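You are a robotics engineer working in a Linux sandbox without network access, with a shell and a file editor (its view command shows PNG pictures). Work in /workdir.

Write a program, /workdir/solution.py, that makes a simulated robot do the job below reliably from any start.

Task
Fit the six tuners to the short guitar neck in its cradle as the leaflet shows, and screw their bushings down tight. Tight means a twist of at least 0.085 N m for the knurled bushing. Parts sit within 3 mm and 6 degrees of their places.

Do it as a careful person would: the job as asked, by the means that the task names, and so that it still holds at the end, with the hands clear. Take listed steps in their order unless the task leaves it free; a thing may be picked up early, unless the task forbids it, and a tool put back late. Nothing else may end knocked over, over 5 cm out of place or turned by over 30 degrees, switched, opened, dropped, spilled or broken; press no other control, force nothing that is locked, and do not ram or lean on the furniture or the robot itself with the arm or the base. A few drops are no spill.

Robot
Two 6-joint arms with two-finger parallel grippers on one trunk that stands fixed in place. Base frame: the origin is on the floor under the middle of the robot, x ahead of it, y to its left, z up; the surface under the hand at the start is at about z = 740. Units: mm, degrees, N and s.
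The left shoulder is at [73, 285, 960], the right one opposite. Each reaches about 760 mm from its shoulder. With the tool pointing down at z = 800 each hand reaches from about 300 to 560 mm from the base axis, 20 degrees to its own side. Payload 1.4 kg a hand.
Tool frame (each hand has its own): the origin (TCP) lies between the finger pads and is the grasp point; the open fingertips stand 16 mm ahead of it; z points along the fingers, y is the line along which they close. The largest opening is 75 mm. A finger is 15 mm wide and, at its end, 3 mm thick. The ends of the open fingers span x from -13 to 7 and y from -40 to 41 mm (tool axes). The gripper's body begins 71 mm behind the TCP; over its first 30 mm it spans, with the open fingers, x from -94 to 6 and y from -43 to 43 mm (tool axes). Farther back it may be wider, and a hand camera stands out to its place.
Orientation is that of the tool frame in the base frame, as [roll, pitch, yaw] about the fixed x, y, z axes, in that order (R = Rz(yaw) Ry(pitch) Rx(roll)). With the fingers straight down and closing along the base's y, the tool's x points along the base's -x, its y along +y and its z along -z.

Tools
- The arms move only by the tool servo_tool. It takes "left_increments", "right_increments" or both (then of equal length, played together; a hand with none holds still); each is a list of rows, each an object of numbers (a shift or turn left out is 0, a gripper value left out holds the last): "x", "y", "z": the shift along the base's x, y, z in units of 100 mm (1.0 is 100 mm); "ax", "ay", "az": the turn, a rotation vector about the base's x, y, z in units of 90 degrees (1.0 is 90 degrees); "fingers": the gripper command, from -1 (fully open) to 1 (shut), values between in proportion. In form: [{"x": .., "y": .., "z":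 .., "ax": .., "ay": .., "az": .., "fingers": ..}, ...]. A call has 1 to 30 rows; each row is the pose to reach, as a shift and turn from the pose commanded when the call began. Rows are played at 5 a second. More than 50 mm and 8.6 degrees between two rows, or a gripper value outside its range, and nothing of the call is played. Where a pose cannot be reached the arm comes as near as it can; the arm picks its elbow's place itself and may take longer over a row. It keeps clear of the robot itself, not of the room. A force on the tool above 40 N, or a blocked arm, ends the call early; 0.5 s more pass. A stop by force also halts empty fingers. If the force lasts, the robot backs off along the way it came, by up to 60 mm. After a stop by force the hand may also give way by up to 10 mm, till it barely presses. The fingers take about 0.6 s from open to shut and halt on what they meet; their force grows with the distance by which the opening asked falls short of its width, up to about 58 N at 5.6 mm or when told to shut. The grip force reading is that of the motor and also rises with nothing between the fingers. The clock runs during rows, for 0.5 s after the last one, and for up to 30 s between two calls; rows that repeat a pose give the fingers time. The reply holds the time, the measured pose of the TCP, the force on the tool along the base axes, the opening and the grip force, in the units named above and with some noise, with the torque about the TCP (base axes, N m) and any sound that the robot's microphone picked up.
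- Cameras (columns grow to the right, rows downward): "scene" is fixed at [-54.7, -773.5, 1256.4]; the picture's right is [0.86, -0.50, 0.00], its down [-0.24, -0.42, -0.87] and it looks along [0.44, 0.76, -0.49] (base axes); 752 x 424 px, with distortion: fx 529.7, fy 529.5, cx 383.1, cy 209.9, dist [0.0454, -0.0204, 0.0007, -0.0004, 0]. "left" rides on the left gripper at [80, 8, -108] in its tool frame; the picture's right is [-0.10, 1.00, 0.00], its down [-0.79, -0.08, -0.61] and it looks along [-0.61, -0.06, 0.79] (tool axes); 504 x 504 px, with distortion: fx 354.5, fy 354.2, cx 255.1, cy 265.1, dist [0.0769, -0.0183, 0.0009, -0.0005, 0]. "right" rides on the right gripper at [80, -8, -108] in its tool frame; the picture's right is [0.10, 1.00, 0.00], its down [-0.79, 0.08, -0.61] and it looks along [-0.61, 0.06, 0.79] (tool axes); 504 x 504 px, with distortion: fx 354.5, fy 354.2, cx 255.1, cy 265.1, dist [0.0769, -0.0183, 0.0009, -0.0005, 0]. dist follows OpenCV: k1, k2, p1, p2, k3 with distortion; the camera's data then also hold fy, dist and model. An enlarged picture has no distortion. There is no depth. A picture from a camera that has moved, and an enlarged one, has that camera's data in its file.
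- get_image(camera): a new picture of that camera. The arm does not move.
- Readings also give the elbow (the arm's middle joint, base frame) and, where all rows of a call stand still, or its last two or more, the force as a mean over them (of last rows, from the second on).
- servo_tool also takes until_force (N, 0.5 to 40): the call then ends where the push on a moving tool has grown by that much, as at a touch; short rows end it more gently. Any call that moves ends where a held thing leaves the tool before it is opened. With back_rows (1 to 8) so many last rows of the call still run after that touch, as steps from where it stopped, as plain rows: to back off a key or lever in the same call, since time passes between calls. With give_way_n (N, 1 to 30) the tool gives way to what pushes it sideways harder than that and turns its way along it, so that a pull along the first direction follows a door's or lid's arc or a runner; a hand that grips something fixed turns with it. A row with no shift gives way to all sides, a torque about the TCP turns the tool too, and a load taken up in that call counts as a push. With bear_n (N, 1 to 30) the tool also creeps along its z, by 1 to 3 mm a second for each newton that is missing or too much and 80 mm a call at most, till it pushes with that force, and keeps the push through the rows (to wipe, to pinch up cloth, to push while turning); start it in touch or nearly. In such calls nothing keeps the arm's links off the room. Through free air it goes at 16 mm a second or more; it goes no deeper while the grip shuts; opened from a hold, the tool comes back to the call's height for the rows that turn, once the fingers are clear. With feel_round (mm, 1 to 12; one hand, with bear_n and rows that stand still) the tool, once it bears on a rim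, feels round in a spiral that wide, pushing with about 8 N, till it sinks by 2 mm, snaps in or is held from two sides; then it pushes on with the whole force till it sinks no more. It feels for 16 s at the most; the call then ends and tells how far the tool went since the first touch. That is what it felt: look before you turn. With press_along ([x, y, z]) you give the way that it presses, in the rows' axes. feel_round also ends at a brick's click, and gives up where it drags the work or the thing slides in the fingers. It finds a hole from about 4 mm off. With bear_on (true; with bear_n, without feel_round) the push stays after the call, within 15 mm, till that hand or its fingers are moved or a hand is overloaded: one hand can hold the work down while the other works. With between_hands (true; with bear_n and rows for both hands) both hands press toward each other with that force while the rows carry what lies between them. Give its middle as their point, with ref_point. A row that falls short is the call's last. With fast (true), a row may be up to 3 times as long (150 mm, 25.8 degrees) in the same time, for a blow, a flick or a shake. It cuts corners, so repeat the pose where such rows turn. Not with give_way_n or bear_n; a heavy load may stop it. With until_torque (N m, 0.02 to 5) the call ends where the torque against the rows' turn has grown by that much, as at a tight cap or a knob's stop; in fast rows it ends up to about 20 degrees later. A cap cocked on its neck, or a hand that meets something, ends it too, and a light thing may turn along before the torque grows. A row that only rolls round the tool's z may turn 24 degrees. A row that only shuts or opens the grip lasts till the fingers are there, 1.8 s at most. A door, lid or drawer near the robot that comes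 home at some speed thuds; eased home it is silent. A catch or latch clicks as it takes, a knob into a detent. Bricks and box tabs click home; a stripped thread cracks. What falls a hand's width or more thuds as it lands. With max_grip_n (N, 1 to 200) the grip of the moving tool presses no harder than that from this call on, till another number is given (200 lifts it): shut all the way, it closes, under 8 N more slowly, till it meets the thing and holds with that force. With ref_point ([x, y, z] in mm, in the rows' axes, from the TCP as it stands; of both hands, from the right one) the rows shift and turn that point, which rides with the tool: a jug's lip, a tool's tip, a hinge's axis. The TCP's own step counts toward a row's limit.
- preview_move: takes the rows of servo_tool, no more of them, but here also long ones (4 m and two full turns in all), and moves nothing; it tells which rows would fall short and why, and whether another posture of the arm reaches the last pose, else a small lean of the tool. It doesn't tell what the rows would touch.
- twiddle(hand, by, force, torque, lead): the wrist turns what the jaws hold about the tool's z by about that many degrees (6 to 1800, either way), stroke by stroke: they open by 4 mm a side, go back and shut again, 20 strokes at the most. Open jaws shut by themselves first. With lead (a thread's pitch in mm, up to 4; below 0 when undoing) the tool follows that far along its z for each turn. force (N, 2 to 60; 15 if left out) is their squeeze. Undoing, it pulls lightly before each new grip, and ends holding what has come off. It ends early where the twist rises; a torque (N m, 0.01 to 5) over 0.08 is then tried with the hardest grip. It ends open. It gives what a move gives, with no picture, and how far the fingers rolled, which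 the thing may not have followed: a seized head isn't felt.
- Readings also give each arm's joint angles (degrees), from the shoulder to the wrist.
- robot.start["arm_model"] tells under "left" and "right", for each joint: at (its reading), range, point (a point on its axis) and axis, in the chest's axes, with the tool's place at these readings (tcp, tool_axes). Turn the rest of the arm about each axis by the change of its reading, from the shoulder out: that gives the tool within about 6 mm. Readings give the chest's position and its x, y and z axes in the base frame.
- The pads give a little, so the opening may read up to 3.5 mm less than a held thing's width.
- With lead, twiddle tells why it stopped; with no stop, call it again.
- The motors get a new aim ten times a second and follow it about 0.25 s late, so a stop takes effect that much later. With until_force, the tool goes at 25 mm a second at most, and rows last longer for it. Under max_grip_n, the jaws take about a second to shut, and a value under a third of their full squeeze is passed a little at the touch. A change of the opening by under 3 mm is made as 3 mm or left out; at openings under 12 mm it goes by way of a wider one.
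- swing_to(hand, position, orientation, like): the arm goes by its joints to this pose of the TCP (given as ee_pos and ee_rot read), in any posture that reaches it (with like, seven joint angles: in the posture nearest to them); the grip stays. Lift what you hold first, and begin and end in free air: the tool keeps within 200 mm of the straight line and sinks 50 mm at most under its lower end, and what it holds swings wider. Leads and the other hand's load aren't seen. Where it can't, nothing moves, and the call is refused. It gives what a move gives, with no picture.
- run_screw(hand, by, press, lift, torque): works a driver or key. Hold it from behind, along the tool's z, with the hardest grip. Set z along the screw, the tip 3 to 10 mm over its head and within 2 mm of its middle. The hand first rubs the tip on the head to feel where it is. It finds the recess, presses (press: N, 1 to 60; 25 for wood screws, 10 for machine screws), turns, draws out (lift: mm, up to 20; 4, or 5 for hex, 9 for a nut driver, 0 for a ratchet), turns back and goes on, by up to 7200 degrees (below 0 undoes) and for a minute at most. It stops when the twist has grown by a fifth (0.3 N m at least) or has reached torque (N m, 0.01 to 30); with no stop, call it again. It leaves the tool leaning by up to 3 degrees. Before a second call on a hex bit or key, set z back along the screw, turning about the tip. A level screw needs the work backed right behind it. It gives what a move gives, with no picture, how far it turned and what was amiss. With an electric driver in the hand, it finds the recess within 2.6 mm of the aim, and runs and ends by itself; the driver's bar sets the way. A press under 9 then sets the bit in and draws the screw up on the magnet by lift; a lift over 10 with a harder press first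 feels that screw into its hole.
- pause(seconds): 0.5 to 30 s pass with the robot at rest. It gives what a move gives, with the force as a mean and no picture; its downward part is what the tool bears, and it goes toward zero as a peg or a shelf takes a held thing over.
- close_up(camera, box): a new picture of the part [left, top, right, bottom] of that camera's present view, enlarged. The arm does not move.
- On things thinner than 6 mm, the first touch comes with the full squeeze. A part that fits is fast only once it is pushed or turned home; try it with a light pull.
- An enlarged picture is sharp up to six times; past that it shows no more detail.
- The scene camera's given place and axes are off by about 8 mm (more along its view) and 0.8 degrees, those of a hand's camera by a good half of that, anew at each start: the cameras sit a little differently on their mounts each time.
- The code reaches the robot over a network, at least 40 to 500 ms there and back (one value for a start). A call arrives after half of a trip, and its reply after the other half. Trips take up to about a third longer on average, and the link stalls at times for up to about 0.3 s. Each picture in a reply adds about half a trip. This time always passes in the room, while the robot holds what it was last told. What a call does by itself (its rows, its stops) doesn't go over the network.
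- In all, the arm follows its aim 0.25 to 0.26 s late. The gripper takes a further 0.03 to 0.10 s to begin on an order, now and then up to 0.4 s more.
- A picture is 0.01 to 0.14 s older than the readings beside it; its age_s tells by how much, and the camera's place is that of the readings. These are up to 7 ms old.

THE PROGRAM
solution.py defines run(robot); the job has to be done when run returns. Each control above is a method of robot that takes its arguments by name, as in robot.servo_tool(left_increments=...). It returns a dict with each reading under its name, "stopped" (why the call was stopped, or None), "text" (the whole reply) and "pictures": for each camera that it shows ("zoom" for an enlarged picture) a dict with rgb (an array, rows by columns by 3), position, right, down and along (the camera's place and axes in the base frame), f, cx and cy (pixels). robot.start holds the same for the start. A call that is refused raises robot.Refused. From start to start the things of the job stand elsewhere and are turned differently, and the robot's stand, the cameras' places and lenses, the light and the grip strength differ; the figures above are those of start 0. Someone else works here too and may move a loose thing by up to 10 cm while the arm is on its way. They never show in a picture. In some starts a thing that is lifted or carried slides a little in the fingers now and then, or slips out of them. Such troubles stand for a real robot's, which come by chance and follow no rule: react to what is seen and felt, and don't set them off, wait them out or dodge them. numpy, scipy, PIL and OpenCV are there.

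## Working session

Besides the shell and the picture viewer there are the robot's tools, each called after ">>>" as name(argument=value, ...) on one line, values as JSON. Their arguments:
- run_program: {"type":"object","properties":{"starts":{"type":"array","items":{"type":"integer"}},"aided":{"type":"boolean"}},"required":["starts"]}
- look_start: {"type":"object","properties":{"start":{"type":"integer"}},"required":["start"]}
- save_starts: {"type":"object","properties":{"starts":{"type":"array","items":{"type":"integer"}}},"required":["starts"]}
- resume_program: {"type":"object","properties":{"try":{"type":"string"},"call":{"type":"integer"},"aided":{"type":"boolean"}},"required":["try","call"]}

Start 0 reads:
clock: 0.0
left_ee_pos: [274.2, 17.4, 963.8]
left_ee_rot: [-179.9, 0.6, 179.5]
left_wrist_force: [-0.5, 0.0, 0.2]
left_wrist_torque: [0.04, -0.01, -0.02]
left_gripper_width: 75.0
left_grip_force: 0.1
left_joint angles: [47.8, 24.3, 0.0, 78.6, 76.6, 90.4, 47.3]
left_elbow: [146.0, 205.0, 1201.0]
right_ee_pos: [341.9, -261.7, 963.2]
right_ee_rot: [179.6, 0.4, -179.6]
right_wrist_force: [-0.9, -1.2, -0.2]
right_wrist_torque: [0.01, -0.05, 0.01]
right_gripper_width: 75.0
right_grip_force: 0.0
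right_joint angles: [6.6, 11.9, 0.0, 95.2, 72.5, 89.7, 6.2]
right_elbow: [134.0, -291.0, 1217.8]
chest position: [0.0, 0.2, 960.2]
chest axes: [[1.0, 0.0, 0.0], [0.0, 1.0, 0.0], [0.0, 0.0, 1.0]]
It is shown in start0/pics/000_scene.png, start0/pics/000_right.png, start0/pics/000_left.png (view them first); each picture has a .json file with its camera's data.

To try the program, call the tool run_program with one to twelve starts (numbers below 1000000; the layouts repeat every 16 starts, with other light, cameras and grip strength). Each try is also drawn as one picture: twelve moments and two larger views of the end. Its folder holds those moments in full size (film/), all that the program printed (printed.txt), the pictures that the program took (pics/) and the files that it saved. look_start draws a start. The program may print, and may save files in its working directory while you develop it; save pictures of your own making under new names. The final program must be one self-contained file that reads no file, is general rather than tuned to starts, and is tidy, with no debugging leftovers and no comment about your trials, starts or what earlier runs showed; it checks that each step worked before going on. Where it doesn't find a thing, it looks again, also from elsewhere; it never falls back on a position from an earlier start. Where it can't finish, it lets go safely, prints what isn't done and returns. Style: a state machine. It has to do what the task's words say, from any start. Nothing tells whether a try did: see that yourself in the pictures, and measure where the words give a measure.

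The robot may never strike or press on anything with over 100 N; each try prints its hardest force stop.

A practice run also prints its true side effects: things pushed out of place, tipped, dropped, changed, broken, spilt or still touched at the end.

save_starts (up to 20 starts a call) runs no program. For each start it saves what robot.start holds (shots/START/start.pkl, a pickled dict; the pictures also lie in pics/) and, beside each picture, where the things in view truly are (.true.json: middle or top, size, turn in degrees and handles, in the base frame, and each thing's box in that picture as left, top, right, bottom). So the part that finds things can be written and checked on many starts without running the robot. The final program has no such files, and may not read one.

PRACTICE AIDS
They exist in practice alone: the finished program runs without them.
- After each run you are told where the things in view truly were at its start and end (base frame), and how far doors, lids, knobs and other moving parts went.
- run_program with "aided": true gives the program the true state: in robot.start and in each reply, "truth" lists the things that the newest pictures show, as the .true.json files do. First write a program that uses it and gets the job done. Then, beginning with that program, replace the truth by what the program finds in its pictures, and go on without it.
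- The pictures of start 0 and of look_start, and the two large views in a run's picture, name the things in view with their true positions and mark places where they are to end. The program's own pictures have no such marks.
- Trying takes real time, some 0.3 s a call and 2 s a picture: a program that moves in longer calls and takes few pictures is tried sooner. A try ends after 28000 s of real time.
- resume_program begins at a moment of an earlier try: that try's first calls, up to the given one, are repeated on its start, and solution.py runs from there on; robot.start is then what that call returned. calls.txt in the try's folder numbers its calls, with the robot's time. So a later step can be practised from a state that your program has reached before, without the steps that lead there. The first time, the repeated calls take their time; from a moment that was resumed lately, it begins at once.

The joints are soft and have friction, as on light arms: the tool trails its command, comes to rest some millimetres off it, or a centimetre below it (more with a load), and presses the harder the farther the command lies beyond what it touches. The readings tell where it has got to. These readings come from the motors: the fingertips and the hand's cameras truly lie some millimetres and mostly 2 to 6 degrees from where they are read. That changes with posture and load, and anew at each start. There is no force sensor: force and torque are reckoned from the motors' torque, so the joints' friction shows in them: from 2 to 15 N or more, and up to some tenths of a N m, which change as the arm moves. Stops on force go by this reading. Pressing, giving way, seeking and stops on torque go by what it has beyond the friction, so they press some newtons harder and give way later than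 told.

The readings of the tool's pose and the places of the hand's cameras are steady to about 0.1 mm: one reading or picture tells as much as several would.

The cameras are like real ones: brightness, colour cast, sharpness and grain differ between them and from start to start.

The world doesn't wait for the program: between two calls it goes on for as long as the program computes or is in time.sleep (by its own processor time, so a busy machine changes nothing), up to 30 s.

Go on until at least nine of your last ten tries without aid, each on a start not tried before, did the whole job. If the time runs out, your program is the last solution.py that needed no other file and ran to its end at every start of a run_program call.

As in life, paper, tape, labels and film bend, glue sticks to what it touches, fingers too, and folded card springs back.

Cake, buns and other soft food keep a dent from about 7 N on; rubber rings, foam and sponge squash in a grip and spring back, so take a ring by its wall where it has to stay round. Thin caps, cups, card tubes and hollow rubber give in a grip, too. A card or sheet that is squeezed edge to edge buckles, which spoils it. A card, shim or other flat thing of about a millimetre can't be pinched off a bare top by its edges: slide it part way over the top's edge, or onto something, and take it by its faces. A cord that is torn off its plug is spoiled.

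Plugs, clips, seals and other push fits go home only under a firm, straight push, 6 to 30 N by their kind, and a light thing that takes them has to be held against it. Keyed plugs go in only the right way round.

```bash
cd /workdir; ls -laR . | head -50; cat start0/pics/*.json; nproc; free -g; python3 -c "import cv2, numpy, scipy; print(cv2.__version__, numpy.__version__, scipy.__version__)"; pip list 2>/dev/null
```

```text
.:
total 16
drwxr-xr-x  4 agent agent 4096 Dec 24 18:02 .
drwxr-xr-x 22 root  root  4096 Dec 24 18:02 ..
drwxr-xr-x  2 agent agent 4096 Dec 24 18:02 pics
drwxr-xr-x  3 agent agent 4096 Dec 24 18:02 start0

./pics:
total 8
drwxr-xr-x 2 agent agent 4096 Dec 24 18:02 .
drwxr-xr-x 4 agent agent 4096 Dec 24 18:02 ..

./start0:
total 12
drwxr-xr-x 3 agent agent 4096 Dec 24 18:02 .
drwxr-xr-x 4 agent agent 4096 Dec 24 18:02 ..
drwxr-xr-x 2 agent agent 4096 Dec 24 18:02 pics

./start0/pics:
total 1180
drwxr-xr-x 2 agent agent   4096 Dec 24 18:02 .
drwxr-xr-x 3 agent agent   4096 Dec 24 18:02 ..
-rw-r--r-- 1 agent agent    272 Jan  1  1970 000_left.json
-rw-r--r-- 1 agent agent 367134 Jan  1  1970 000_left.png
-rw-r--r-- 1 agent agent    274 Jan  1  1970 000_right.json
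-rw-r--r-- 1 agent agent 356625 Jan  1  1970 000_right.png
-rw-r--r-- 1 agent agent    276 Jan  1  1970 000_scene.json
-rw-r--r-- 1 agent agent 457737 Jan  1  1970 000_scene.png
{"position": [192.5, 26.6, 1071.3], "right": [0.1035, 0.9946, -0.0], "down": [0.7792, -0.081, 0.6216], "along": [0.6182, -0.0644, -0.7834], "f": 354.5, "cx": 255.1, "cy": 265.1, "fy": 354.2, "dist": [0.0769, -0.0183, 0.0009, -0.0005, 0], "model": "radial", "age_s": 0.083}{"position": [261.8, -270.4, 1070.8], "right": [-0.107, 0.9942, 0.0064], "down": [0.7812, 0.0801, 0.6191], "along": [0.615, 0.0713, -0.7853], "f": 354.5, "cx": 255.1, "cy": 265.1, "fy": 354.2, "dist": [0.0769, -0.0183, 0.0009, -0.0005, 0], "model": "radial", "age_s": 0.102}{"position": [-54.7, -773.5, 1256.4], "right": [0.8646, -0.5024, 0.0], "down": [-0.2444, -0.4206, -0.8737], "along": [0.4389, 0.7554, -0.4865], "f": 529.7, "cx": 383.1, "cy": 209.9, "fy": 529.5, "dist": [0.0454, -0.0204, 0.0007, -0.0004, 0], "model": "radial", "age_s": 0.079}2
               total        used        free      shared  buff/cache   available
Mem:               3           0           3           0           0           3
Swap:              0           0           0
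4.12.0 2.3.5 1.16.1
```

View /workdir/start0/pics/000_scene.png

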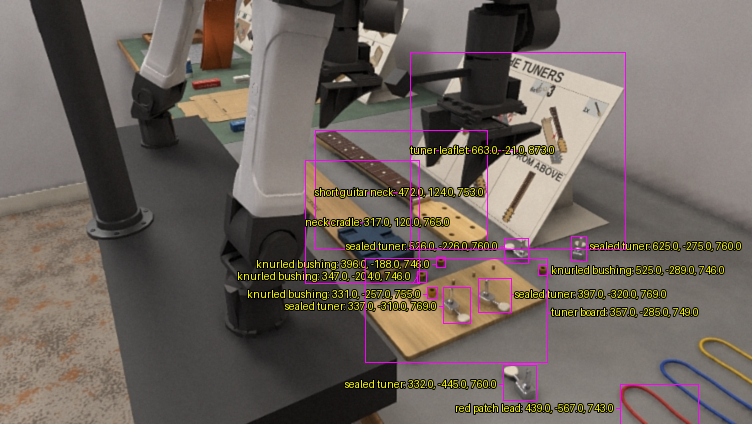

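View /workdir/start0/pics/000_right.png

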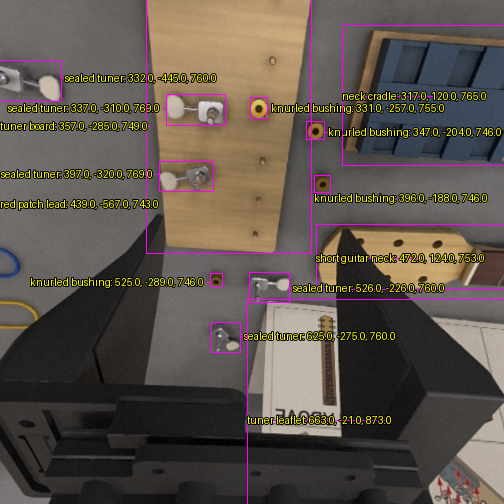

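View /workdir/start0/pics/000_left.png

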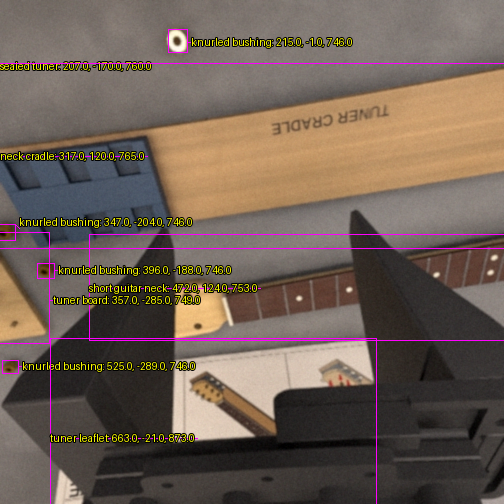

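>>> save_starts(starts=[0,1,2,3,4,5,6,7,8,9,10,11,12,13,14,15])

```text
shots/0: start.pkl, pics/000_scene.true.json, pics/000_right.true.json, pics/000_left.true.json
shots/1: start.pkl, pics/000_scene.true.json, pics/000_right.true.json, pics/000_left.true.json
shots/2: start.pkl, pics/000_scene.true.json, pics/000_right.true.json, pics/000_left.true.json
shots/3: start.pkl, pics/000_scene.true.json, pics/000_right.true.json, pics/000_left.true.json
shots/4: start.pkl, pics/000_scene.true.json, pics/000_right.true.json, pics/000_left.true.json
shots/5: start.pkl, pics/000_scene.true.json, pics/000_right.true.json, pics/000_left.true.json
shots/6: start.pkl, pics/000_scene.true.json, pics/000_right.true.json, pics/000_left.true.json
shots/7: start.pkl, pics/000_scene.true.json, pics/000_right.true.json, pics/000_left.true.json
shots/8: start.pkl, pics/000_scene.true.json, pics/000_right.true.json, pics/000_left.true.json
shots/9: start.pkl, pics/000_scene.true.json, pics/000_right.true.json, pics/000_left.true.json
shots/10: start.pkl, pics/000_scene.true.json, pics/000_right.true.json, pics/000_left.true.json
shots/11: start.pkl, pics/000_scene.true.json, pics/000_right.true.json, pics/000_left.true.json
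shots/12: start.pkl, pics/000_scene.true.json, pics/000_right.true.json, pics/000_left.true.json
shots/13: start.pkl, pics/000_scene.true.json, pics/000_right.true.json, pics/000_left.true.json
shots/14: start.pkl, pics/000_scene.true.json, pics/000_right.true.json, pics/000_left.true.json
shots/15: start.pkl, pics/000_scene.true.json, pics/000_right.true.json, pics/000_left.true.json
```

>>> look_start(start=1)

```text
clock: 0.0
left_ee_pos: [268.6, 56.3, 1002.0]
left_ee_rot: [-180.0, 0.5, 179.5]
left_wrist_force: [-0.9, 0.6, -0.5]
left_wrist_torque: [-0.06, 0.0, 0.0]
left_gripper_width: 75.0
left_grip_force: 0.1
left_joint angles: [44.2, 17.6, 0.0, 79.2, 82.9, 90.3, 43.7]
left_elbow: [132.2, 230.0, 1212.1]
right_ee_pos: [239.8, -483.5, 962.0]
right_ee_rot: [-179.6, -0.2, 179.4]
right_wrist_force: [0.1, -1.4, 0.5]
right_wrist_torque: [-0.04, 0.02, -0.02]
right_gripper_width: 75.0
right_grip_force: 0.0
right_joint angles: [-39.2, 3.9, 0.0, 104.7, 71.3, 90.4, -38.6]
right_elbow: [89.1, -323.9, 1223.1]
chest position: [0.1, -0.1, 960.1]
chest axes: [[1.0, 0.0, 0.0], [0.0, 1.0, 0.0], [0.0, 0.0, 1.0]]
pictures: runs/002_start1/pics/000_scene.png, runs/002_start1/pics/000_right.png, runs/002_start1/pics/000_left.png
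```

```bash
cd /workdir; ls shots/0 shots/0/pics; cat shots/0/pics/000_scene.true.json; echo; python3 -c "
import pickle
d=pickle.load(open('shots/0/start.pkl','rb'))
for k,v in d.items():
    if k=='pictures':
        for c,p in v.items(): print(c,{a:(b if a!='rgb' else b.shape) for a,b in p.items()})
    else: print(k,':',v)
"
```

```text
shots/0:
pics
start.pkl

shots/0/pics:
000_left.json
000_left.png
000_left.true.json
000_right.json
000_right.png
000_right.true.json
000_scene.json
000_scene.png
000_scene.true.json
{"time_s": 0.0, "things": [{"name": "short guitar neck", "centre": [472.0, 124.0, 753.0], "size": [596.0, 75.0, 26.0], "yaw": -88.0, "tilt": 0, "foot_top_z": [740.0, 766.0], "box": [315, 130, 487, 249]}, {"name": "sealed tuner", "centre": [332.0, -445.0, 760.0], "size": [19.0, 48.0, 40.0], "yaw": -9.0, "tilt": 0, "foot_top_z": [740.0, 780.0], "box": [503, 365, 536, 400]}, {"name": "sealed tuner", "centre": [625.0, -275.0, 760.0], "size": [19.0, 48.0, 40.0], "yaw": -54.0, "tilt": 0, "foot_top_z": [740.0, 780.0], "box": [571, 236, 586, 261]}, {"name": "sealed tuner", "centre": [337.0, -310.0, 769.0], "size": [19.0, 48.0, 40.0], "yaw": 180.0, "tilt": 0, "foot_top_z": [749.0, 789.0], "box": [443, 287, 470, 323]}, {"name": "sealed tuner", "centre": [397.0, -320.0, 769.0], "size": [19.0, 48.0, 40.0], "yaw": -163.0, "tilt": 0, "foot_top_z": [749.0, 789.0], "box": [478, 278, 511, 312]}, {"name": "sealed tuner", "centre": [207.0, -170.0, 760.0], "size": [19.0, 48.0, 40.0], "yaw": -8.0, "tilt": 0, "foot_top_z": [740.0, 780.0]}, {"name": "sealed tuner", "centre": [526.0, -226.0, 760.0], "size": [19.0, 48.0, 40.0], "yaw": -2.0, "tilt": 0, "foot_top_z": [740.0, 780.0], "box": [504, 238, 528, 263]}, {"name": "knurled bushing", "centre": [215.0, -1.0, 746.0], "size":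 [14.0, 14.0, 12.0], "yaw": -2.0, "tilt": 0, "foot_top_z": [740.0, 752.0]}, {"name": "knurled bushing", "centre": [347.0, -204.0, 746.0], "size": [14.0, 14.0, 12.0], "yaw": 155.0, "tilt": 0, "foot_top_z": [740.0, 752.0], "box": [417, 271, 426, 282]}, {"name": "knurled bushing", "centre": [331.0, -257.0, 755.0], "size": [14.0, 14.0, 12.0], "yaw": -41.0, "tilt": 0, "foot_top_z": [749.0, 761.0], "box": [427, 287, 437, 298]}, {"name": "knurled bushing", "centre": [396.0, -188.0, 746.0], "size": [14.0, 14.0, 12.0], "yaw": -160.0, "tilt": 0, "foot_top_z": [740.0, 752.0], "box": [436, 257, 445, 267]}, {"name": "knurled bushing", "centre": [525.0, -289.0, 746.0], "size": [14.0, 14.0, 12.0], "yaw": -42.0, "tilt": 0, "foot_top_z": [740.0, 752.0], "box": [538, 265, 547, 275]}, {"name": "tuner board", "centre": [357.0, -285.0, 749.0], "size": [120.0, 250.0, 18.0], "yaw": -90.0, "tilt": 0, "foot_top_z": [740.0, 757.0], "box": [365, 258, 547, 362]}, {"name": "neck cradle", "centre": [317.0, 120.0, 765.0], "size": [590.0, 90.0, 50.0], "yaw": -90.0, "tilt": 0, "foot_top_z": [740.0, 790.0], "box": [305, 160, 419, 283]}, {"name": "red patch lead", "centre": [439.0, -567.0, 743.0], "corners": [[427.0, -521.0, 742.0], [419.0, -627.0, 746.0], [459.0, -627.0, 746.0], [457.0, -521.0, 742.0]], "top_z": 746.0, "box": [620, 384, 698, 429]}, {"name": "tuner leaflet", "centre": [663.0, -21.0, 873.0], "size": [420.0, 193.0, 265.0], "yaw": -93.0, "tilt": 0, "foot_top_z": [740.0, 1005.0], "box": [410, 52, 625, 249]}]}
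stopped : None
text : clock: 0.0
left_ee_pos: [274.2, 17.4, 963.8]
left_ee_rot: [-179.9, 0.6, 179.5]
left_wrist_force: [-0.5, 0.0, 0.2]
left_wrist_torque: [0.04, -0.01, -0.02]
left_gripper_width: 75.0
left_grip_force: 0.1
left_joint angles: [47.8, 24.3, 0.0, 78.6, 76.6, 90.4, 47.3]
left_elbow: [146.0, 205.0, 1201.0]
right_ee_pos: [341.9, -261.7, 963.2]
right_ee_rot: [179.6, 0.4, -179.6]
right_wrist_force: [-0.9, -1.2, -0.2]
right_wrist_torque: [0.01, -0.05, 0.01]
right_gripper_width: 75.0
right_grip_force: 0.0
right_joint angles: [6.6, 11.9, 0.0, 95.2, 72.5, 89.7, 6.2]
right_elbow: [134.0, -291.0, 1217.8]
chest position: [0.0, 0.2, 960.2]
chest axes: [[1.0, 0.0, 0.0], [0.0, 1.0, 0.0], [0.0, 0.0, 1.0]]
clock : 0.0
left_ee_pos : [274.2, 17.4, 963.8]
left_ee_rot : [-179.9, 0.6, 179.5]
left_wrist_force : [-0.5, 0.0, 0.2]
left_wrist_torque : [0.04, -0.01, -0.02]
left_gripper_width : 75.0
left_grip_force : 0.1
left_joint angles : [47.8, 24.3, 0.0, 78.6, 76.6, 90.4, 47.3]
left_elbow : [146.0, 205.0, 1201.0]
right_ee_pos : [341.9, -261.7, 963.2]
right_ee_rot : [179.6, 0.4, -179.6]
right_wrist_force : [-0.9, -1.2, -0.2]
right_wrist_torque : [0.01, -0.05, 0.01]
right_gripper_width : 75.0
right_grip_force : 0.0
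right_joint angles : [6.6, 11.9, 0.0, 95.2, 72.5, 89.7, 6.2]
right_elbow : [134.0, -291.0, 1217.8]
chest position : [0.0, 0.2, 960.2]
chest axes : [[1.0, 0.0, 0.0], [0.0, 1.0, 0.0], [0.0, 0.0, 1.0]]
scene {'position': array([ -54.7, -773.5, 1256.4]), 'right': array([ 0.8646, -0.5024,  0.    ]), 'down': array([-0.2444, -0.4206, -0.8737]), 'along': array([ 0.4389,  0.7554, -0.4865]), 'f': 529.7, 'cx': 383.1, 'cy': 209.9, 'fy': 529.5, 'dist': array([ 0.0454, -0.0204,  0.0007, -0.0004,  0.    ]), 'model': 'radial', 'age_s': 0.079, 'rgb': (424, 752, 3)}
right {'position': array([ 261.8, -270.4, 1070.8]), 'right': array([-0.107 ,  0.9942,  0.0064]), 'down': array([0.7812, 0.0801, 0.6191]), 'along': array([ 0.615 ,  0.0713, -0.7853]), 'f': 354.5, 'cx': 255.1, 'cy': 265.1, 'fy': 354.2, 'dist': array([ 0.0769, -0.0183,  0.0009, -0.0005,  0.    ]), 'model': 'radial', 'age_s': 0.102, 'rgb': (504, 504, 3)}
left {'position': array([ 192.5,   26.6, 1071.3]), 'right': array([ 0.1035,  0.9946, -0.    ]), 'down': array([ 0.7792, -0.081 ,  0.6216]), 'along': array([ 0.6182, -0.0644, -0.7834]), 'f': 354.5, 'cx': 255.1, 'cy': 265.1, 'fy': 354.2, 'dist': array([ 0.0769, -0.0183,  0.0009, -0.0005,  0.    ]), 'model': 'radial', 'age_s': 0.083, 'rgb': (504, 504, 3)}
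arm_model : {'left': {'at': [47.79, 24.28, 0.0, 78.6, 76.62, 90.41, 47.33], 'range': [[-148.0, 173.0], [-88.0, 118.0], [0.0, 0.0], [2.0, 175.0], [-88.0, 88.0], [2.0, 178.0], [-118.0, 118.0]], 'point': [[60.0, 300.0, -40.9], [73.4, 285.2, 0.0], [73.4, 285.2, 0.0], [146.3, 204.8, 240.7], [315.8, 18.0, 244.5], [342.8, -11.7, 170.9], [316.6, 17.5, 135.3]], 'axis': [[0.0, 0.0, -1.0], [0.7407, 0.6719, 0.0], [0.0, 0.0, 0.0], [0.7407, 0.6719, 0.0], [0.7407, 0.6719, 0.0], [0.6719, -0.7406, 0.0088], [-0.0112, 0.0017, 0.9999]], 'slides': [False, False, False, False, False, False, False], 'tcp': [274.1, 17.6, 3.8], 'tool_axes': [[-0.9999, 0.008, -0.0112], [0.008, 1.0, -0.0016], [0.0112, -0.0017, -0.9999]]}, 'right': {'at': [6.6, 11.91, 0.0, 95.17, 72.47, 89.66, 6.15], 'range': [[-148.0, 173.0], [-88.0, 118.0], [0.0, 0.0], [2.0, 175.0], [-88.0, 88.0], [2.0, 178.0], [-118.0, 118.0]], 'point': [[60.0, -300.0, -40.9], [79.9, -297.7, 0.0], [79.9, -297.7, 0.0], [134.0, -291.4, 258.3], [384.1, -262.5, 243.7], [423.9, -257.9, 170.1], [385.0, -262.2, 134.4]], 'axis': [[0.0, 0.0, 1.0], [-0.115, 0.9934, 0.0], [0.0, 0.0, 0.0], [-0.115, 0.9934, 0.0], [-0.115, 0.9934, 0.0], [-0.9933, -0.115, -0.008], [0.0072, 0.0068, -1.0]], 'slides': [False, False, False, False, False, False, False], 'tcp': [341.9, -261.6, 3.1], 'tool_axes': [[-0.9999, -0.0078, -0.0073], [-0.0079, 0.9999, 0.0068], [0.0072, 0.0068, -1.0]]}}
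```

```bash
cd /workdir; mkdir -p tmp; python3 -c "
import pickle,cv2,numpy as np
for g in range(4):
    ims=[]
    for s in range(4*g,4*g+4):
        d=pickle.load(open(f'shots/{s}/start.pkl','rb'))
        im=d['pictures']['scene']['rgb'][:,:,::-1].copy()
        print(s,im.shape, d['pictures']['scene']['position'], d['left_ee_pos'], d['right_ee_pos'])
        cv2.putText(im,str(s),(10,30),0,1,(0,0,255),2)
        ims.append(im)
    cv2.imwrite(f'tmp/sc{g}.png',np.vstack([np.hstack(ims[:2]),np.hstack(ims[2:])]))
"
```

```text
0 (424, 752, 3) [ -54.7 -773.5 1256.4] [274.2, 17.4, 963.8] [341.9, -261.7, 963.2]
1 (424, 752, 3) [  47.  1122.2 1579. ] [268.6, 56.3, 1002.0] [239.8, -483.5, 962.0]
2 (424, 752, 3) [ -33.7  822.  1285.3] [313.7, 116.9, 984.8] [259.5, -463.9, 964.0]
3 (424, 752, 3) [ 158.6 -815.5 1150. ] [261.0, 84.9, 1000.1] [339.9, -201.9, 963.2]
4 (424, 752, 3) [ 312.7  807.6 1470.3] [267.8, 62.3, 1013.5] [247.0, -477.1, 963.9]
5 (424, 752, 3) [   5.6 -353.8 1690. ] [306.0, 133.5, 1010.9] [261.5, -458.0, 963.5]
6 (424, 752, 3) [ 134.  -449.  1718.4] [321.4, 230.7, 1007.8] [282.2, -430.7, 1007.5]
7 (424, 752, 3) [  -2.1  161.5 1773.6] [272.2, 35.1, 963.4] [312.4, -241.2, 1016.5]
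8 (424, 752, 3) [ 149.4  -20.6 1879.4] [290.6, 164.4, 1027.1] [269.9, -447.3, 962.7]
9 (424, 752, 3) [  89.6  -58.  1850.7] [322.3, 90.8, 963.7] [246.9, -473.5, 1023.2]
10 (424, 752, 3) [ 151.8 -751.7 1119.2] [316.2, 116.1, 963.3] [312.6, -121.3, 963.5]
11 (424, 752, 3) [ 259.7 -914.9 1086.7] [274.1, 20.4, 963.6] [313.8, -291.0, 998.1]
12 (424, 752, 3) [ 154.6  243.2 1792.4] [293.3, 159.2, 986.4] [309.4, -127.3, 963.6]
13 (424, 752, 3) [ 137.4 -546.7 1693.4] [321.7, 89.7, 963.5] [226.5, -498.5, 962.5]
14 (424, 752, 3) [ 161.7 -886.9 1115.8] [273.2, 30.0, 963.4] [284.6, -274.1, 1005.9]
15 (424, 752, 3) [ 180.9 -693.6 1373. ] [272.0, 39.7, 963.3] [311.0, -243.4, 963.0]
```

View /workdir/tmp/sc0.png

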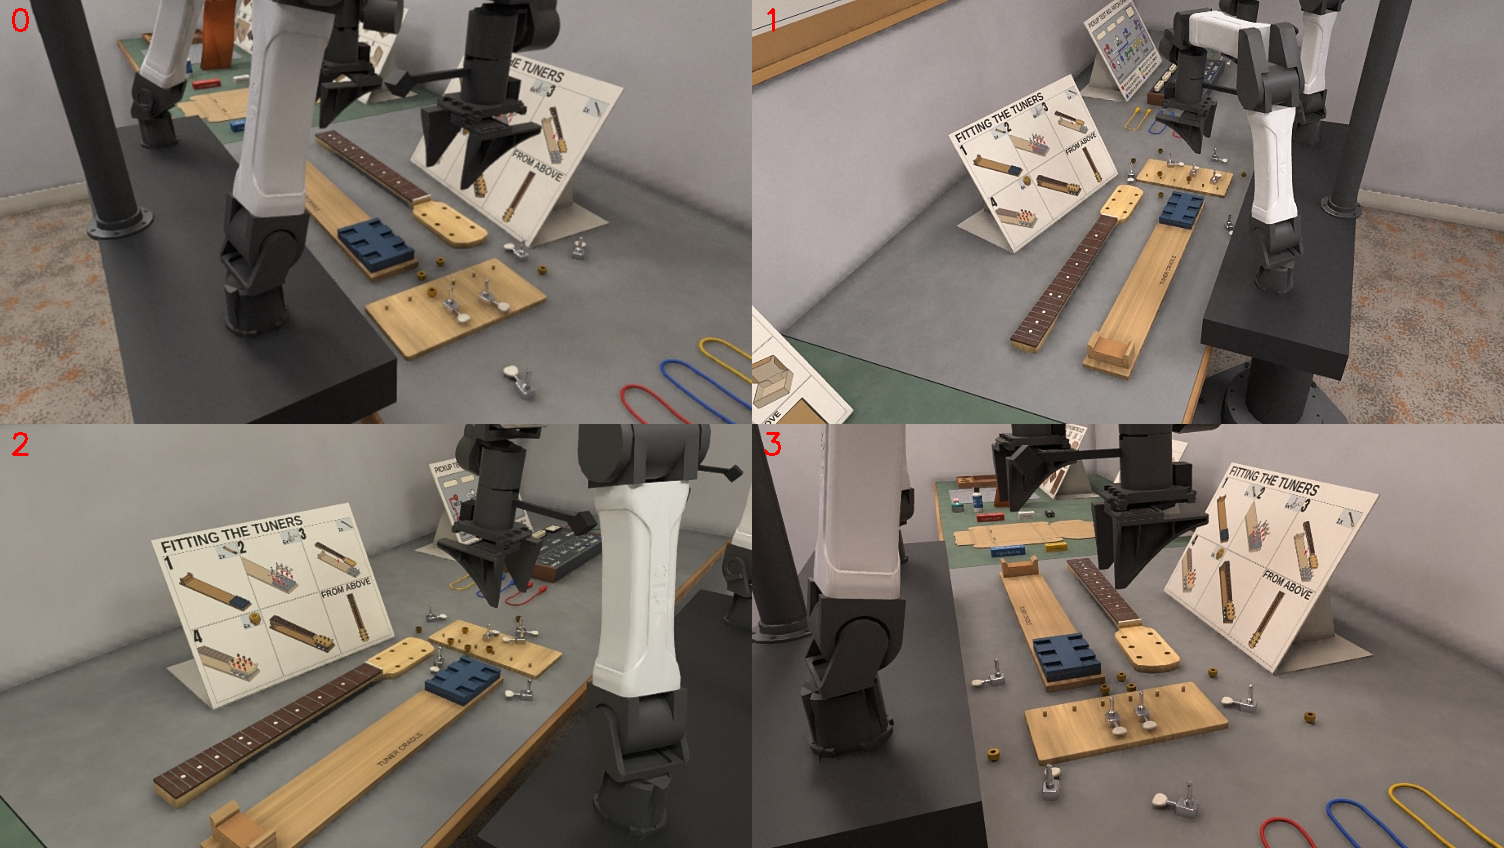

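View /workdir/tmp/sc1.png

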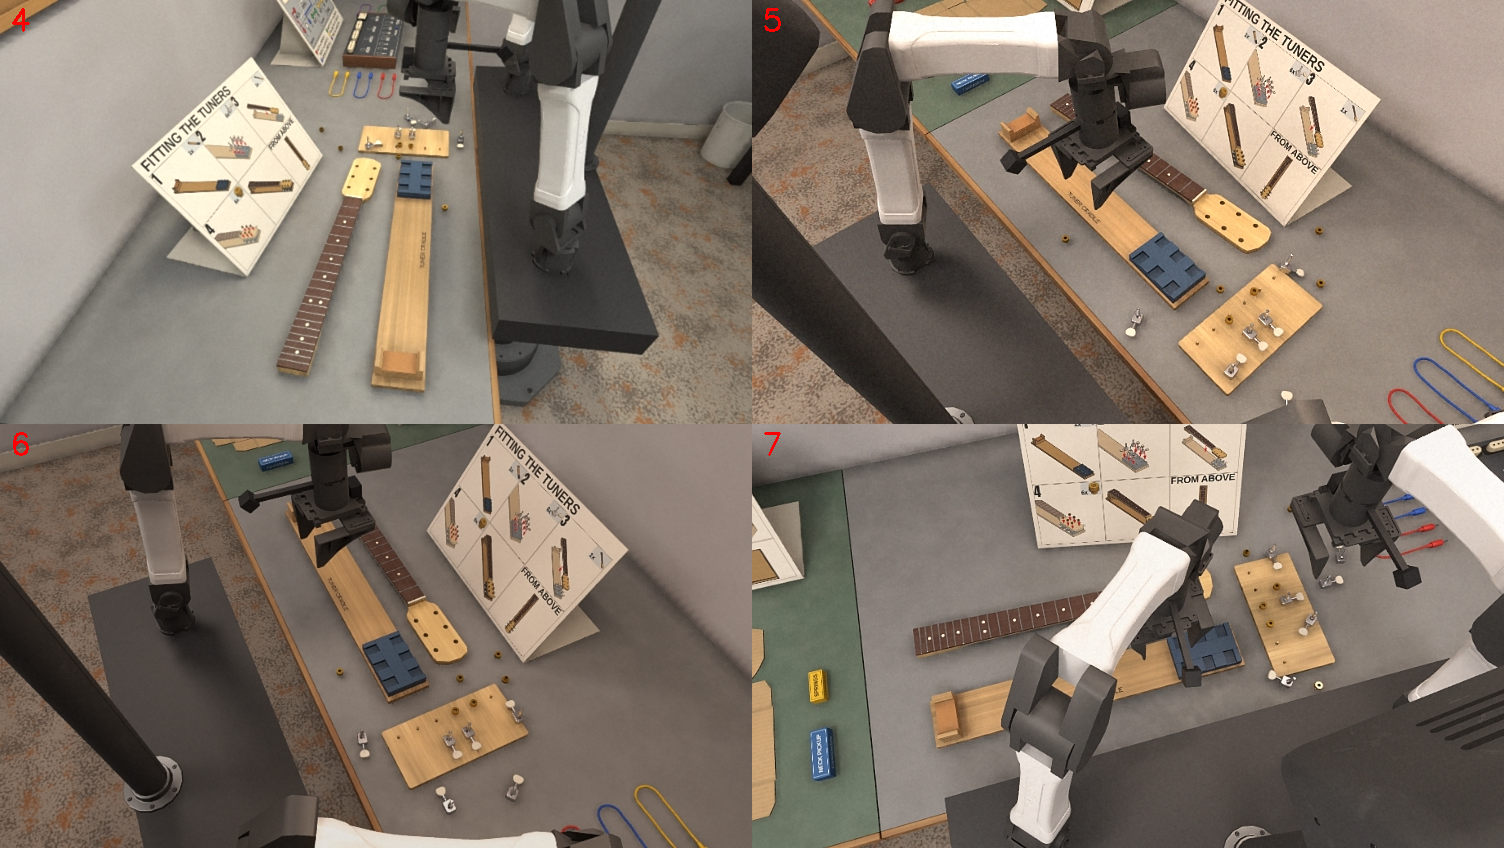

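View /workdir/tmp/sc2.png

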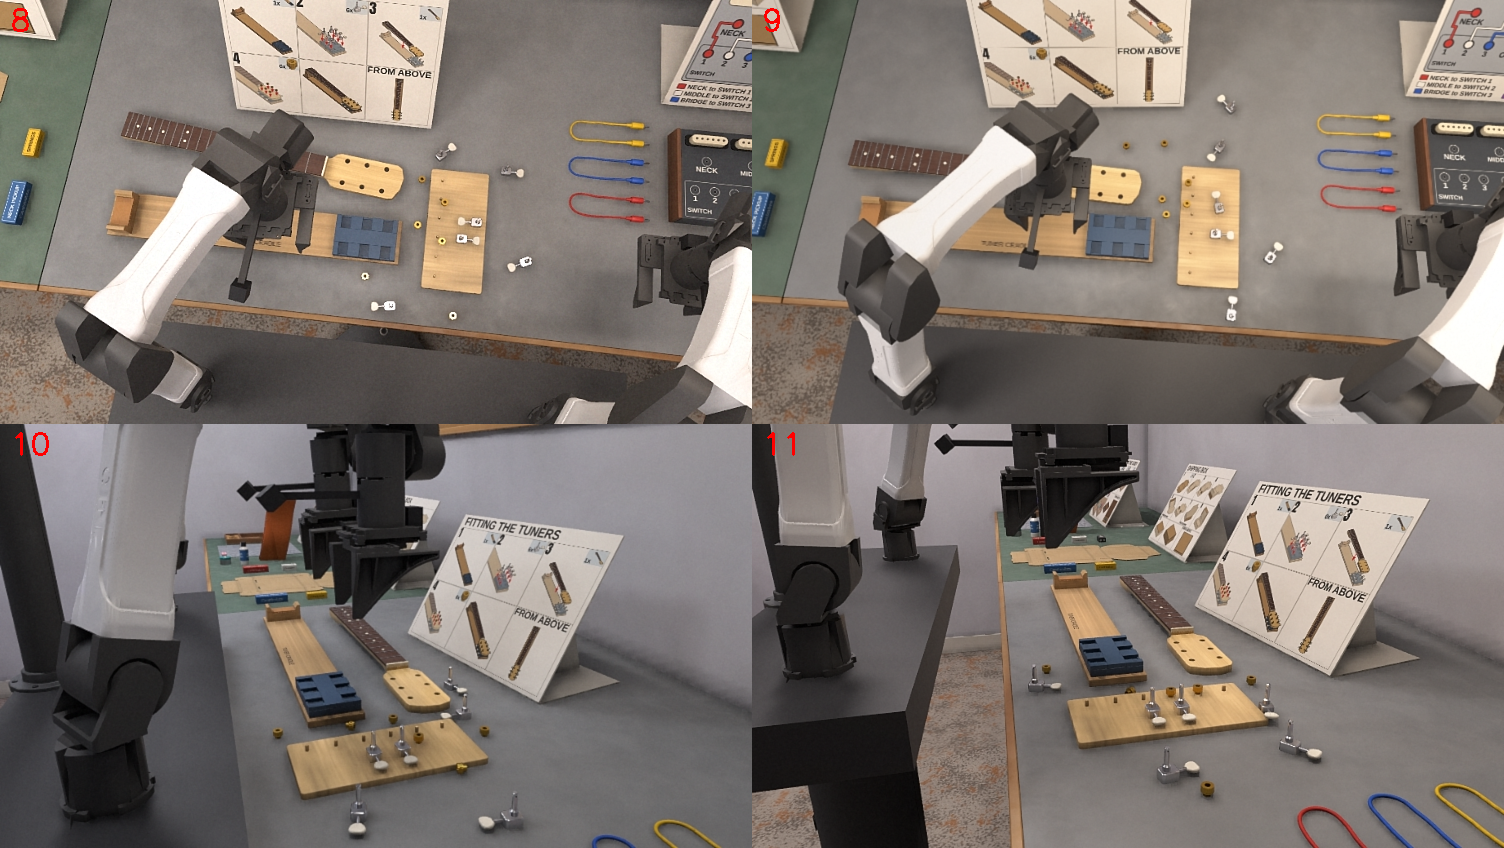

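View /workdir/tmp/sc3.png

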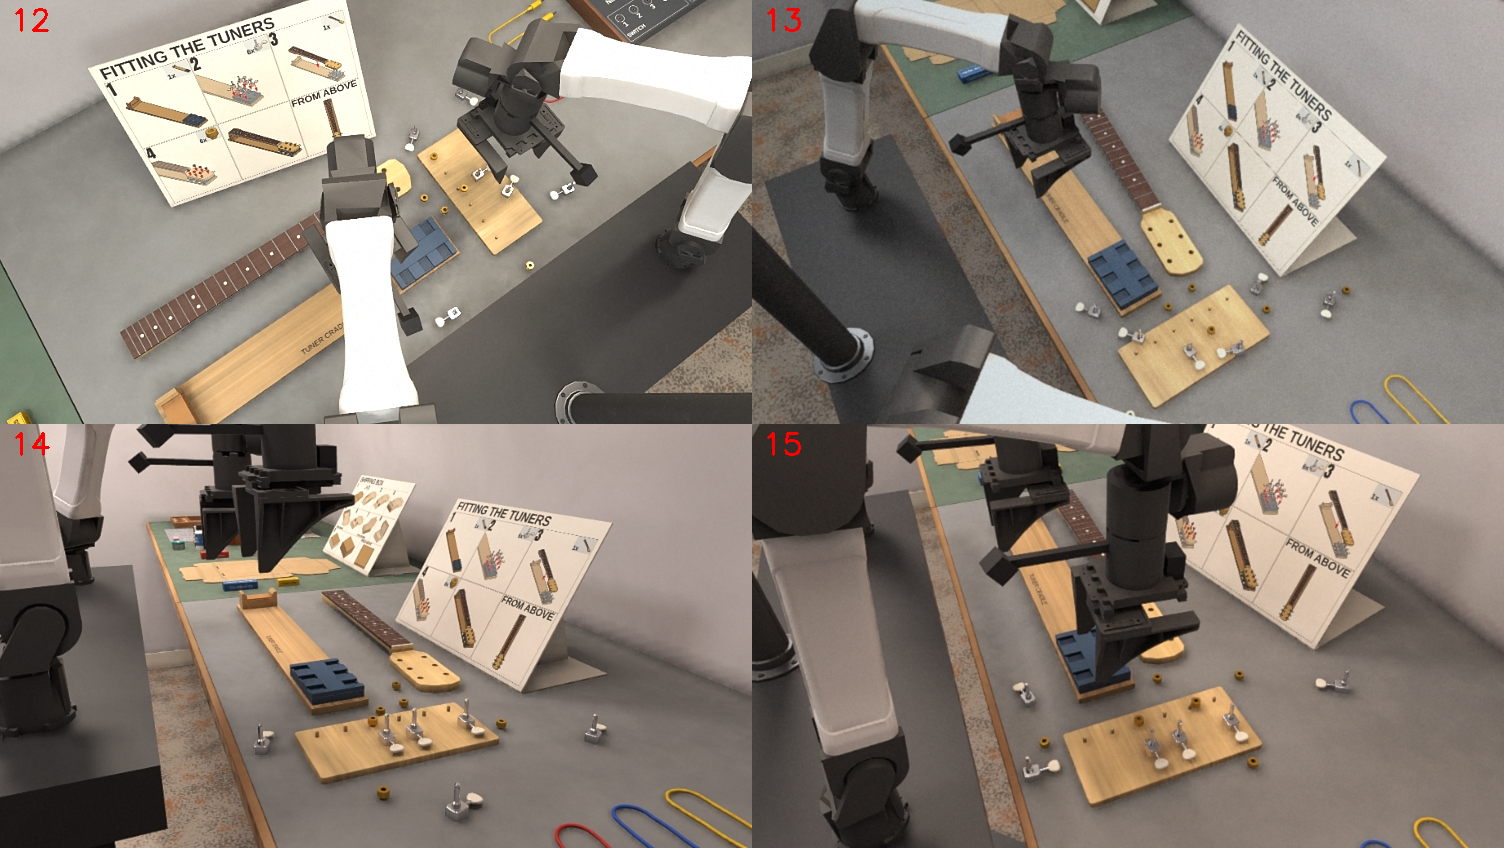

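```bash
cd /workdir; python3 -c "
import json
for s in range(16):
    seen={}
    for c in ['scene','left','right']:
        for t in json.load(open(f'shots/{s}/pics/000_{c}.true.json'))['things']:
            seen[(t['name'],tuple(t.get('centre',[])))]=t
    print('start',s)
    for n in ['short guitar neck','neck cradle','tuner board','tuner leaflet','sealed tuner','knurled bushing']:
        print('  ',n,[ (tuple(int(x) for x in t['centre']),int(t['yaw']),t['tilt']) for k,t in seen.items() if k[0]==n])
    print('   other',[(k[0],k[1]) for k in seen if k[0] not in ['short guitar neck','neck cradle','tuner board','tuner leaflet','sealed tuner','knurled bushing']])
"
```

```text
start 0
   short guitar neck [((472, 124, 753), -88, 0)]
   neck cradle [((317, 120, 765), -90, 0)]
   tuner board [((357, -285, 749), -90, 0)]
   tuner leaflet [((663, -21, 873), -93, 0)]
   sealed tuner [((332, -445, 760), -9, 0), ((625, -275, 760), -54, 0), ((337, -310, 769), 180, 0), ((397, -320, 769), -163, 0), ((207, -170, 760), -8, 0), ((526, -226, 760), -2, 0)]
   knurled bushing [((215, -1, 746), -2, 0), ((347, -204, 746), 155, 0), ((331, -257, 755), -41, 0), ((396, -188, 746), -160, 0), ((525, -289, 746), -42, 0)]
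   other [('red patch lead', (439.0, -567.0, 743.0))]
start 1
   short guitar neck [((478, 216, 753), -91, 0)]
   neck cradle [((317, 220, 765), -90, 0)]
   tuner board []
   tuner leaflet []
   sealed tuner [((272, -192, 769), 171, 0), ((189, 12, 760), 29, 0), ((337, -210, 769), 180, 0), ((398, -228, 769), 106, 0), ((287, -312, 760), 85, 0), ((499, -135, 760), 16, 0)]
   knurled bushing [((204, -252, 746), -144, 0), ((465, -302, 746), 110, 0), ((340, -163, 755), -79, 0), ((423, -161, 755), -30, 0), ((393, -74, 746), 38, 0), ((521, -220, 746), 137, 0)]
   other [('red plug', (419.0, -550.0, 746.0)), ('red patch lead', (439.0, -467.0, 743.0))]
start 2
   short guitar neck [((571, 246, 753), -90, 0)]
   neck cradle [((417, 270, 765), -90, 0)]
   tuner board []
   tuner leaflet []
   sealed tuner [((328, 1, 760), -58, 0), ((499, 8, 760), 18, 0), ((430, -171, 769), -51, 0), ((477, -160, 769), -180, 0), ((434, -239, 760), 115, 0), ((628, -175, 760), 150, 0)]
   knurled bushing [((480, -290, 746), 42, 0), ((531, -143, 755), 155, 0), ((447, -100, 755), -135, 0), ((483, -77, 755), -129, 0), ((526, -80, 755), 157, 0), ((620, -96, 746), -178, 0)]
   other [('red plug', (519.0, -500.0, 746.0)), ('red patch lead', (539.0, -416.0, 743.0))]
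start 3
   short guitar neck [((459, 227, 753), -91, 0)]
   neck cradle [((317, 220, 765), -90, 0)]
   tuner board [((357, -185, 749), -90, 0)]
   tuner leaflet []
   sealed tuner [((196, -18, 760), 94, 0), ((355, -365, 760), 50, 0), ((337, -210, 769), 180, 0), ((377, -210, 769), 180, 0), ((239, -285, 760), -14, 0), ((518, -203, 760), 48, 0)]
   knurled bushing [((183, -213, 746), -38, 0), ((588, -266, 746), 62, 0), ((353, -103, 746), 69, 0), ((388, -73, 746), -33, 0), ((391, -112, 746), 27, 0), ((524, -108, 746), -66, 0)]
   other [('red patch lead', (439.0, -467.0, 743.0))]
start 4
   short guitar neck [((473, 210, 753), -95, 0)]
   neck cradle [((317, 220, 765), -90, 0)]
   tuner board []
   tuner leaflet []
   sealed tuner [((298, -286, 749), 47, 90), ((199, -193, 760), -3, 0), ((337, -210, 769), -180, 0), ((377, -210, 769), -180, 0), ((348, -293, 760), 38, 0), ((442, -146, 769), 128, 0)]
   knurled bushing [((241, 76, 746), 135, 0), ((603, -213, 746), 156, 0), ((337, -149, 755), 90, 0), ((368, -110, 746), 100, 0), ((368, -152, 755), -157, 0), ((532, -130, 746), 79, 0)]
   other [('red plug', (419.0, -550.0, 746.0)), ('red patch lead', (439.0, -466.0, 743.0))]
start 5
   short guitar neck [((569, 258, 753), -84, 0)]
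   neck cradle [((417, 270, 765), -90, 0)]
   tuner board []
   tuner leaflet []
   sealed tuner [((393, -269, 760), -50, 0), ((300, 1, 760), 115, 0), ((437, -160, 769), -180, 0), ((477, -160, 769), -180, 0), ((376, -171, 769), -81, 0), ((602, -109, 762), -141, 23)]
   knurled bushing [((315, 229, 746), 96, 0), ((708, -85, 746), 16, 0), ((465, -50, 746), -29, 0), ((428, -106, 755), -134, 0), ((504, -96, 755), 169, 0), ((614, -162, 746), -65, 0)]
   other [('red plug', (519.0, -500.0, 746.0)), ('red patch lead', (539.0, -417.0, 743.0))]
start 6
   short guitar neck [((529, 351, 753), -89, 0)]
   neck cradle [((417, 320, 765), -90, 0)]
   tuner board []
   tuner leaflet []
   sealed tuner [((380, -188, 760), 0, 0), ((501, -220, 760), -54, 0), ((437, -110, 769), -180, 0), ((477, -110, 769), -180, 0), ((292, -34, 760), 164, 0), ((579, -97, 769), -4, 0)]
   knurled bushing [((314, 131, 746), 90, 0), ((623, 30, 746), -147, 0), ((525, 14, 746), 43, 0), ((477, -49, 755), 90, 0), ((517, -49, 755), 90, 0), ((607, -25, 746), -175, 180)]
   other [('red plug', (519.0, -450.0, 746.0)), ('red patch lead', (539.0, -366.0, 743.0))]
start 7
   short guitar neck [((472, 176, 753), -92, 0)]
   neck cradle [((317, 170, 765), -90, 0)]
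   tuner board [((357, -235, 749), -90, 0)]
   tuner leaflet []
   sealed tuner [((454, -398, 760), -105, 0), ((227, -181, 764), -40, 10), ((316, -268, 769), 39, 0), ((377, -260, 769), 180, 0), ((395, -355, 760), 180, 0), ((471, -258, 769), 93, 0)]
   knurled bushing [((580, -339, 746), -162, 0), ((197, -245, 746), -14, 0), ((337, -199, 755), 90, 0), ((377, -199, 755), 90, 0), ((410, -240, 755), -99, 0), ((506, -212, 746), -178, 180)]
   other [('red patch lead', (439.0, -517.0, 743.0))]
start 8
   short guitar neck [((523, 279, 753), -96, 0)]
   neck cradle [((367, 270, 765), -90, 0)]
   tuner board []
   tuner leaflet []
   sealed tuner [((238, -4, 760), 7, 0), ((350, -266, 760), 27, 0), ((387, -160, 769), 180, 0), ((424, -161, 769), 1, 0), ((543, -242, 760), 177, 0), ((573, -101, 760), -137, 0)]
   knurled bushing [((292, 38, 746), -161, 0), ((234, -142, 746), 26, 0), ((408, -56, 746), 122, 0), ((459, -107, 755), 142, 0), ((378, -108, 755), -79, 0), ((506, -56, 746), -77, 0)]
   other [('red plug', (469.0, -500.0, 746.0)), ('red patch lead', (489.0, -417.0, 743.0))]
start 9
   short guitar neck [((491, 256, 753), -93, 0)]
   neck cradle [((367, 220, 765), -90, 0)]
   tuner board [((407, -185, 749), -90, 0)]
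   tuner leaflet []
   sealed tuner [((683, -214, 760), -46, 0), ((359, -314, 760), -124, 0), ((387, -210, 769), 180, 0), ((455, -199, 769), -76, 0), ((243, -233, 760), -97, 0), ((570, -195, 760), 55, 0)]
   knurled bushing [((580, -85, 746), 118, 0), ((569, -5, 746), 122, 0), ((446, -137, 755), -135, 0), ((455, -87, 746), -87, 0), ((423, -97, 746), -135, 0), ((492, -138, 755), -21, 0)]
   other [('red plug', (469.0, -550.0, 746.0))]
start 10
   short guitar neck [((469, 261, 753), -90, 0)]
   neck cradle [((317, 270, 765), -90, 0)]
   tuner board [((357, -135, 749), -90, 0)]
   tuner leaflet []
   sealed tuner [((284, -257, 760), 161, 0), ((432, -309, 760), 85, 0), ((337, -160, 769), -180, 0), ((377, -160, 769), -180, 0), ((542, 31, 760), -166, 0), ((496, -64, 760), 88, 0)]
   knurled bushing [((226, -34, 746), 10, 0), ((437, -203, 747), 73, 92), ((332, -46, 747), -126, 90), ((399, -47, 746), 79, 0), ((408, -128, 755), 175, 0), ((513, -125, 746), 8, 0)]
   other [('red patch lead', (439.0, -416.0, 743.0))]
start 11
   short guitar neck [((573, 121, 753), -90, 0)]
   neck cradle [((417, 120, 765), -90, 0)]
   tuner board [((457, -285, 749), -90, 0)]
   tuner leaflet []
   sealed tuner [((586, -416, 760), -143, 0), ((307, -165, 760), -109, 0), ((437, -310, 769), 180, 0), ((477, -310, 769), 180, 0), ((431, -426, 760), -79, 0), ((591, -323, 763), 165, 8)]
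   knurled bushing [((450, -466, 746), 153, 0), ((315, -101, 746), -145, 0), ((424, -218, 747), -58, 90), ((477, -249, 755), 90, 0), ((517, -249, 755), 90, 0), ((613, -221, 746), 170, 0)]
   other [('red patch lead', (539.0, -567.0, 743.0))]
start 12
   short guitar neck [((468, 258, 753), -91, 0)]
   neck cradle [((317, 270, 765), -90, 0)]
   tuner board [((357, -135, 749), -90, 0)]
   tuner leaflet []
   sealed tuner [((191, 66, 760), -4, 0), ((258, -263, 760), -10, 0), ((323, -185, 769), -156, 0), ((377, -160, 769), -180, 0), ((529, -237, 760), 111, 0), ((513, -88, 760), 36, 0)]
   knurled bushing [((180, -117, 746), -30, 0), ((357, -52, 746), -89, 0), ((400, -34, 746), 159, 0), ((370, -107, 755), 136, 0), ((457, -99, 755), 90, 0)]
   other [('red patch lead', (439.0, -416.0, 743.0)), ('blue patch lead', (521.0, -416.0, 743.0))]
start 13
   short guitar neck [((566, 180, 753), -97, 0)]
   neck cradle [((417, 170, 765), -90, 0)]
   tuner board []
   tuner leaflet []
   sealed tuner [((367, -169, 769), 37, 0), ((708, -308, 760), 125, 0), ((437, -260, 769), 180, 0), ((498, -284, 769), 72, 0), ((328, -80, 760), 35, 0), ((631, -204, 760), -63, 0)]
   knurled bushing [((759, -302, 746), -97, 0), ((293, -283, 746), -34, 0), ((492, -236, 755), -32, 0), ((456, -154, 746), -42, 0), ((517, -144, 746), -85, 0), ((606, -253, 746), -61, 0)]
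   other [('red plug', (519.0, -600.0, 746.0)), ('red patch lead', (539.0, -517.0, 743.0))]
start 14
   short guitar neck [((602, 124, 753), -92, 0)]
   neck cradle [((417, 120, 765), -90, 0)]
   tuner board [((457, -285, 749), -90, 0)]
   tuner leaflet []
   sealed tuner [((291, -230, 760), -25, 0), ((461, -450, 760), -71, 0), ((437, -310, 769), 180, 0), ((477, -310, 769), 180, 0), ((716, -376, 760), -59, 0), ((557, -310, 769), 180, 0)]
   knurled bushing [((527, -135, 746), -127, 0), ((388, -396, 746), -159, 0), ((437, -249, 755), 90, 0), ((466, -209, 746), -150, 0), ((510, -197, 746), -87, 0), ((608, -308, 746), -103, 0)]
   other []
start 15
   short guitar neck [((482, 205, 753), -90, 0)]
   neck cradle [((367, 170, 765), -90, 0)]
   tuner board [((407, -235, 749), -90, 0)]
   tuner leaflet []
   sealed tuner [((240, -220, 760), -91, 0), ((691, -235, 760), 57, 0), ((387, -260, 769), -180, 0), ((427, -260, 769), -180, 0), ((252, -78, 760), 13, 0), ((507, -260, 769), -180, 0)]
   knurled bushing [((503, -315, 746), 136, 0), ((255, -179, 746), -153, 0), ((387, -199, 755), 90, 0), ((477, -198, 755), -99, 0), ((449, -124, 746), -171, 0), ((569, -165, 746), 155, 0)]
   other [('red patch lead', (489.0, -516.0, 743.0))]
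```

```bash
cd /workdir; cat > solution.py <<'EOF'
import numpy as np, cv2
def run(robot):
    r=robot.close_up(camera='scene', box=[140,70,410,290])
    print(r['text']); print({k:v for k,v in r['pictures']['zoom'].items() if k!='rgb'}, r['pictures']['zoom']['rgb'].shape)
    for b in ([160,120,260,200],[230,100,330,180],[300,85,400,165],[180,190,280,280],[255,175,345,250],[320,150,410,230],[410,210,520,290],[420,180,570,260],[190,360,300,424],[360,200,450,270]):
        r=robot.close_up(camera='scene', box=b)
    r=robot.close_up(camera='left', box=[0,0,504,504])
    print(r['text']); print({k:v for k,v in r['pictures']['zoom'].items() if k!='rgb'}, r['pictures']['zoom']['rgb'].shape)
    r=robot.get_image(camera='left')
    print(r['text'])
    r=robot.servo_tool(left_increments=[{'z':0.2}])
    print(r['text'], r.keys(), r['pictures'].keys())
    print([a for a in dir(robot) if not a.startswith('_')])
EOF
```

```text
(no output)
```

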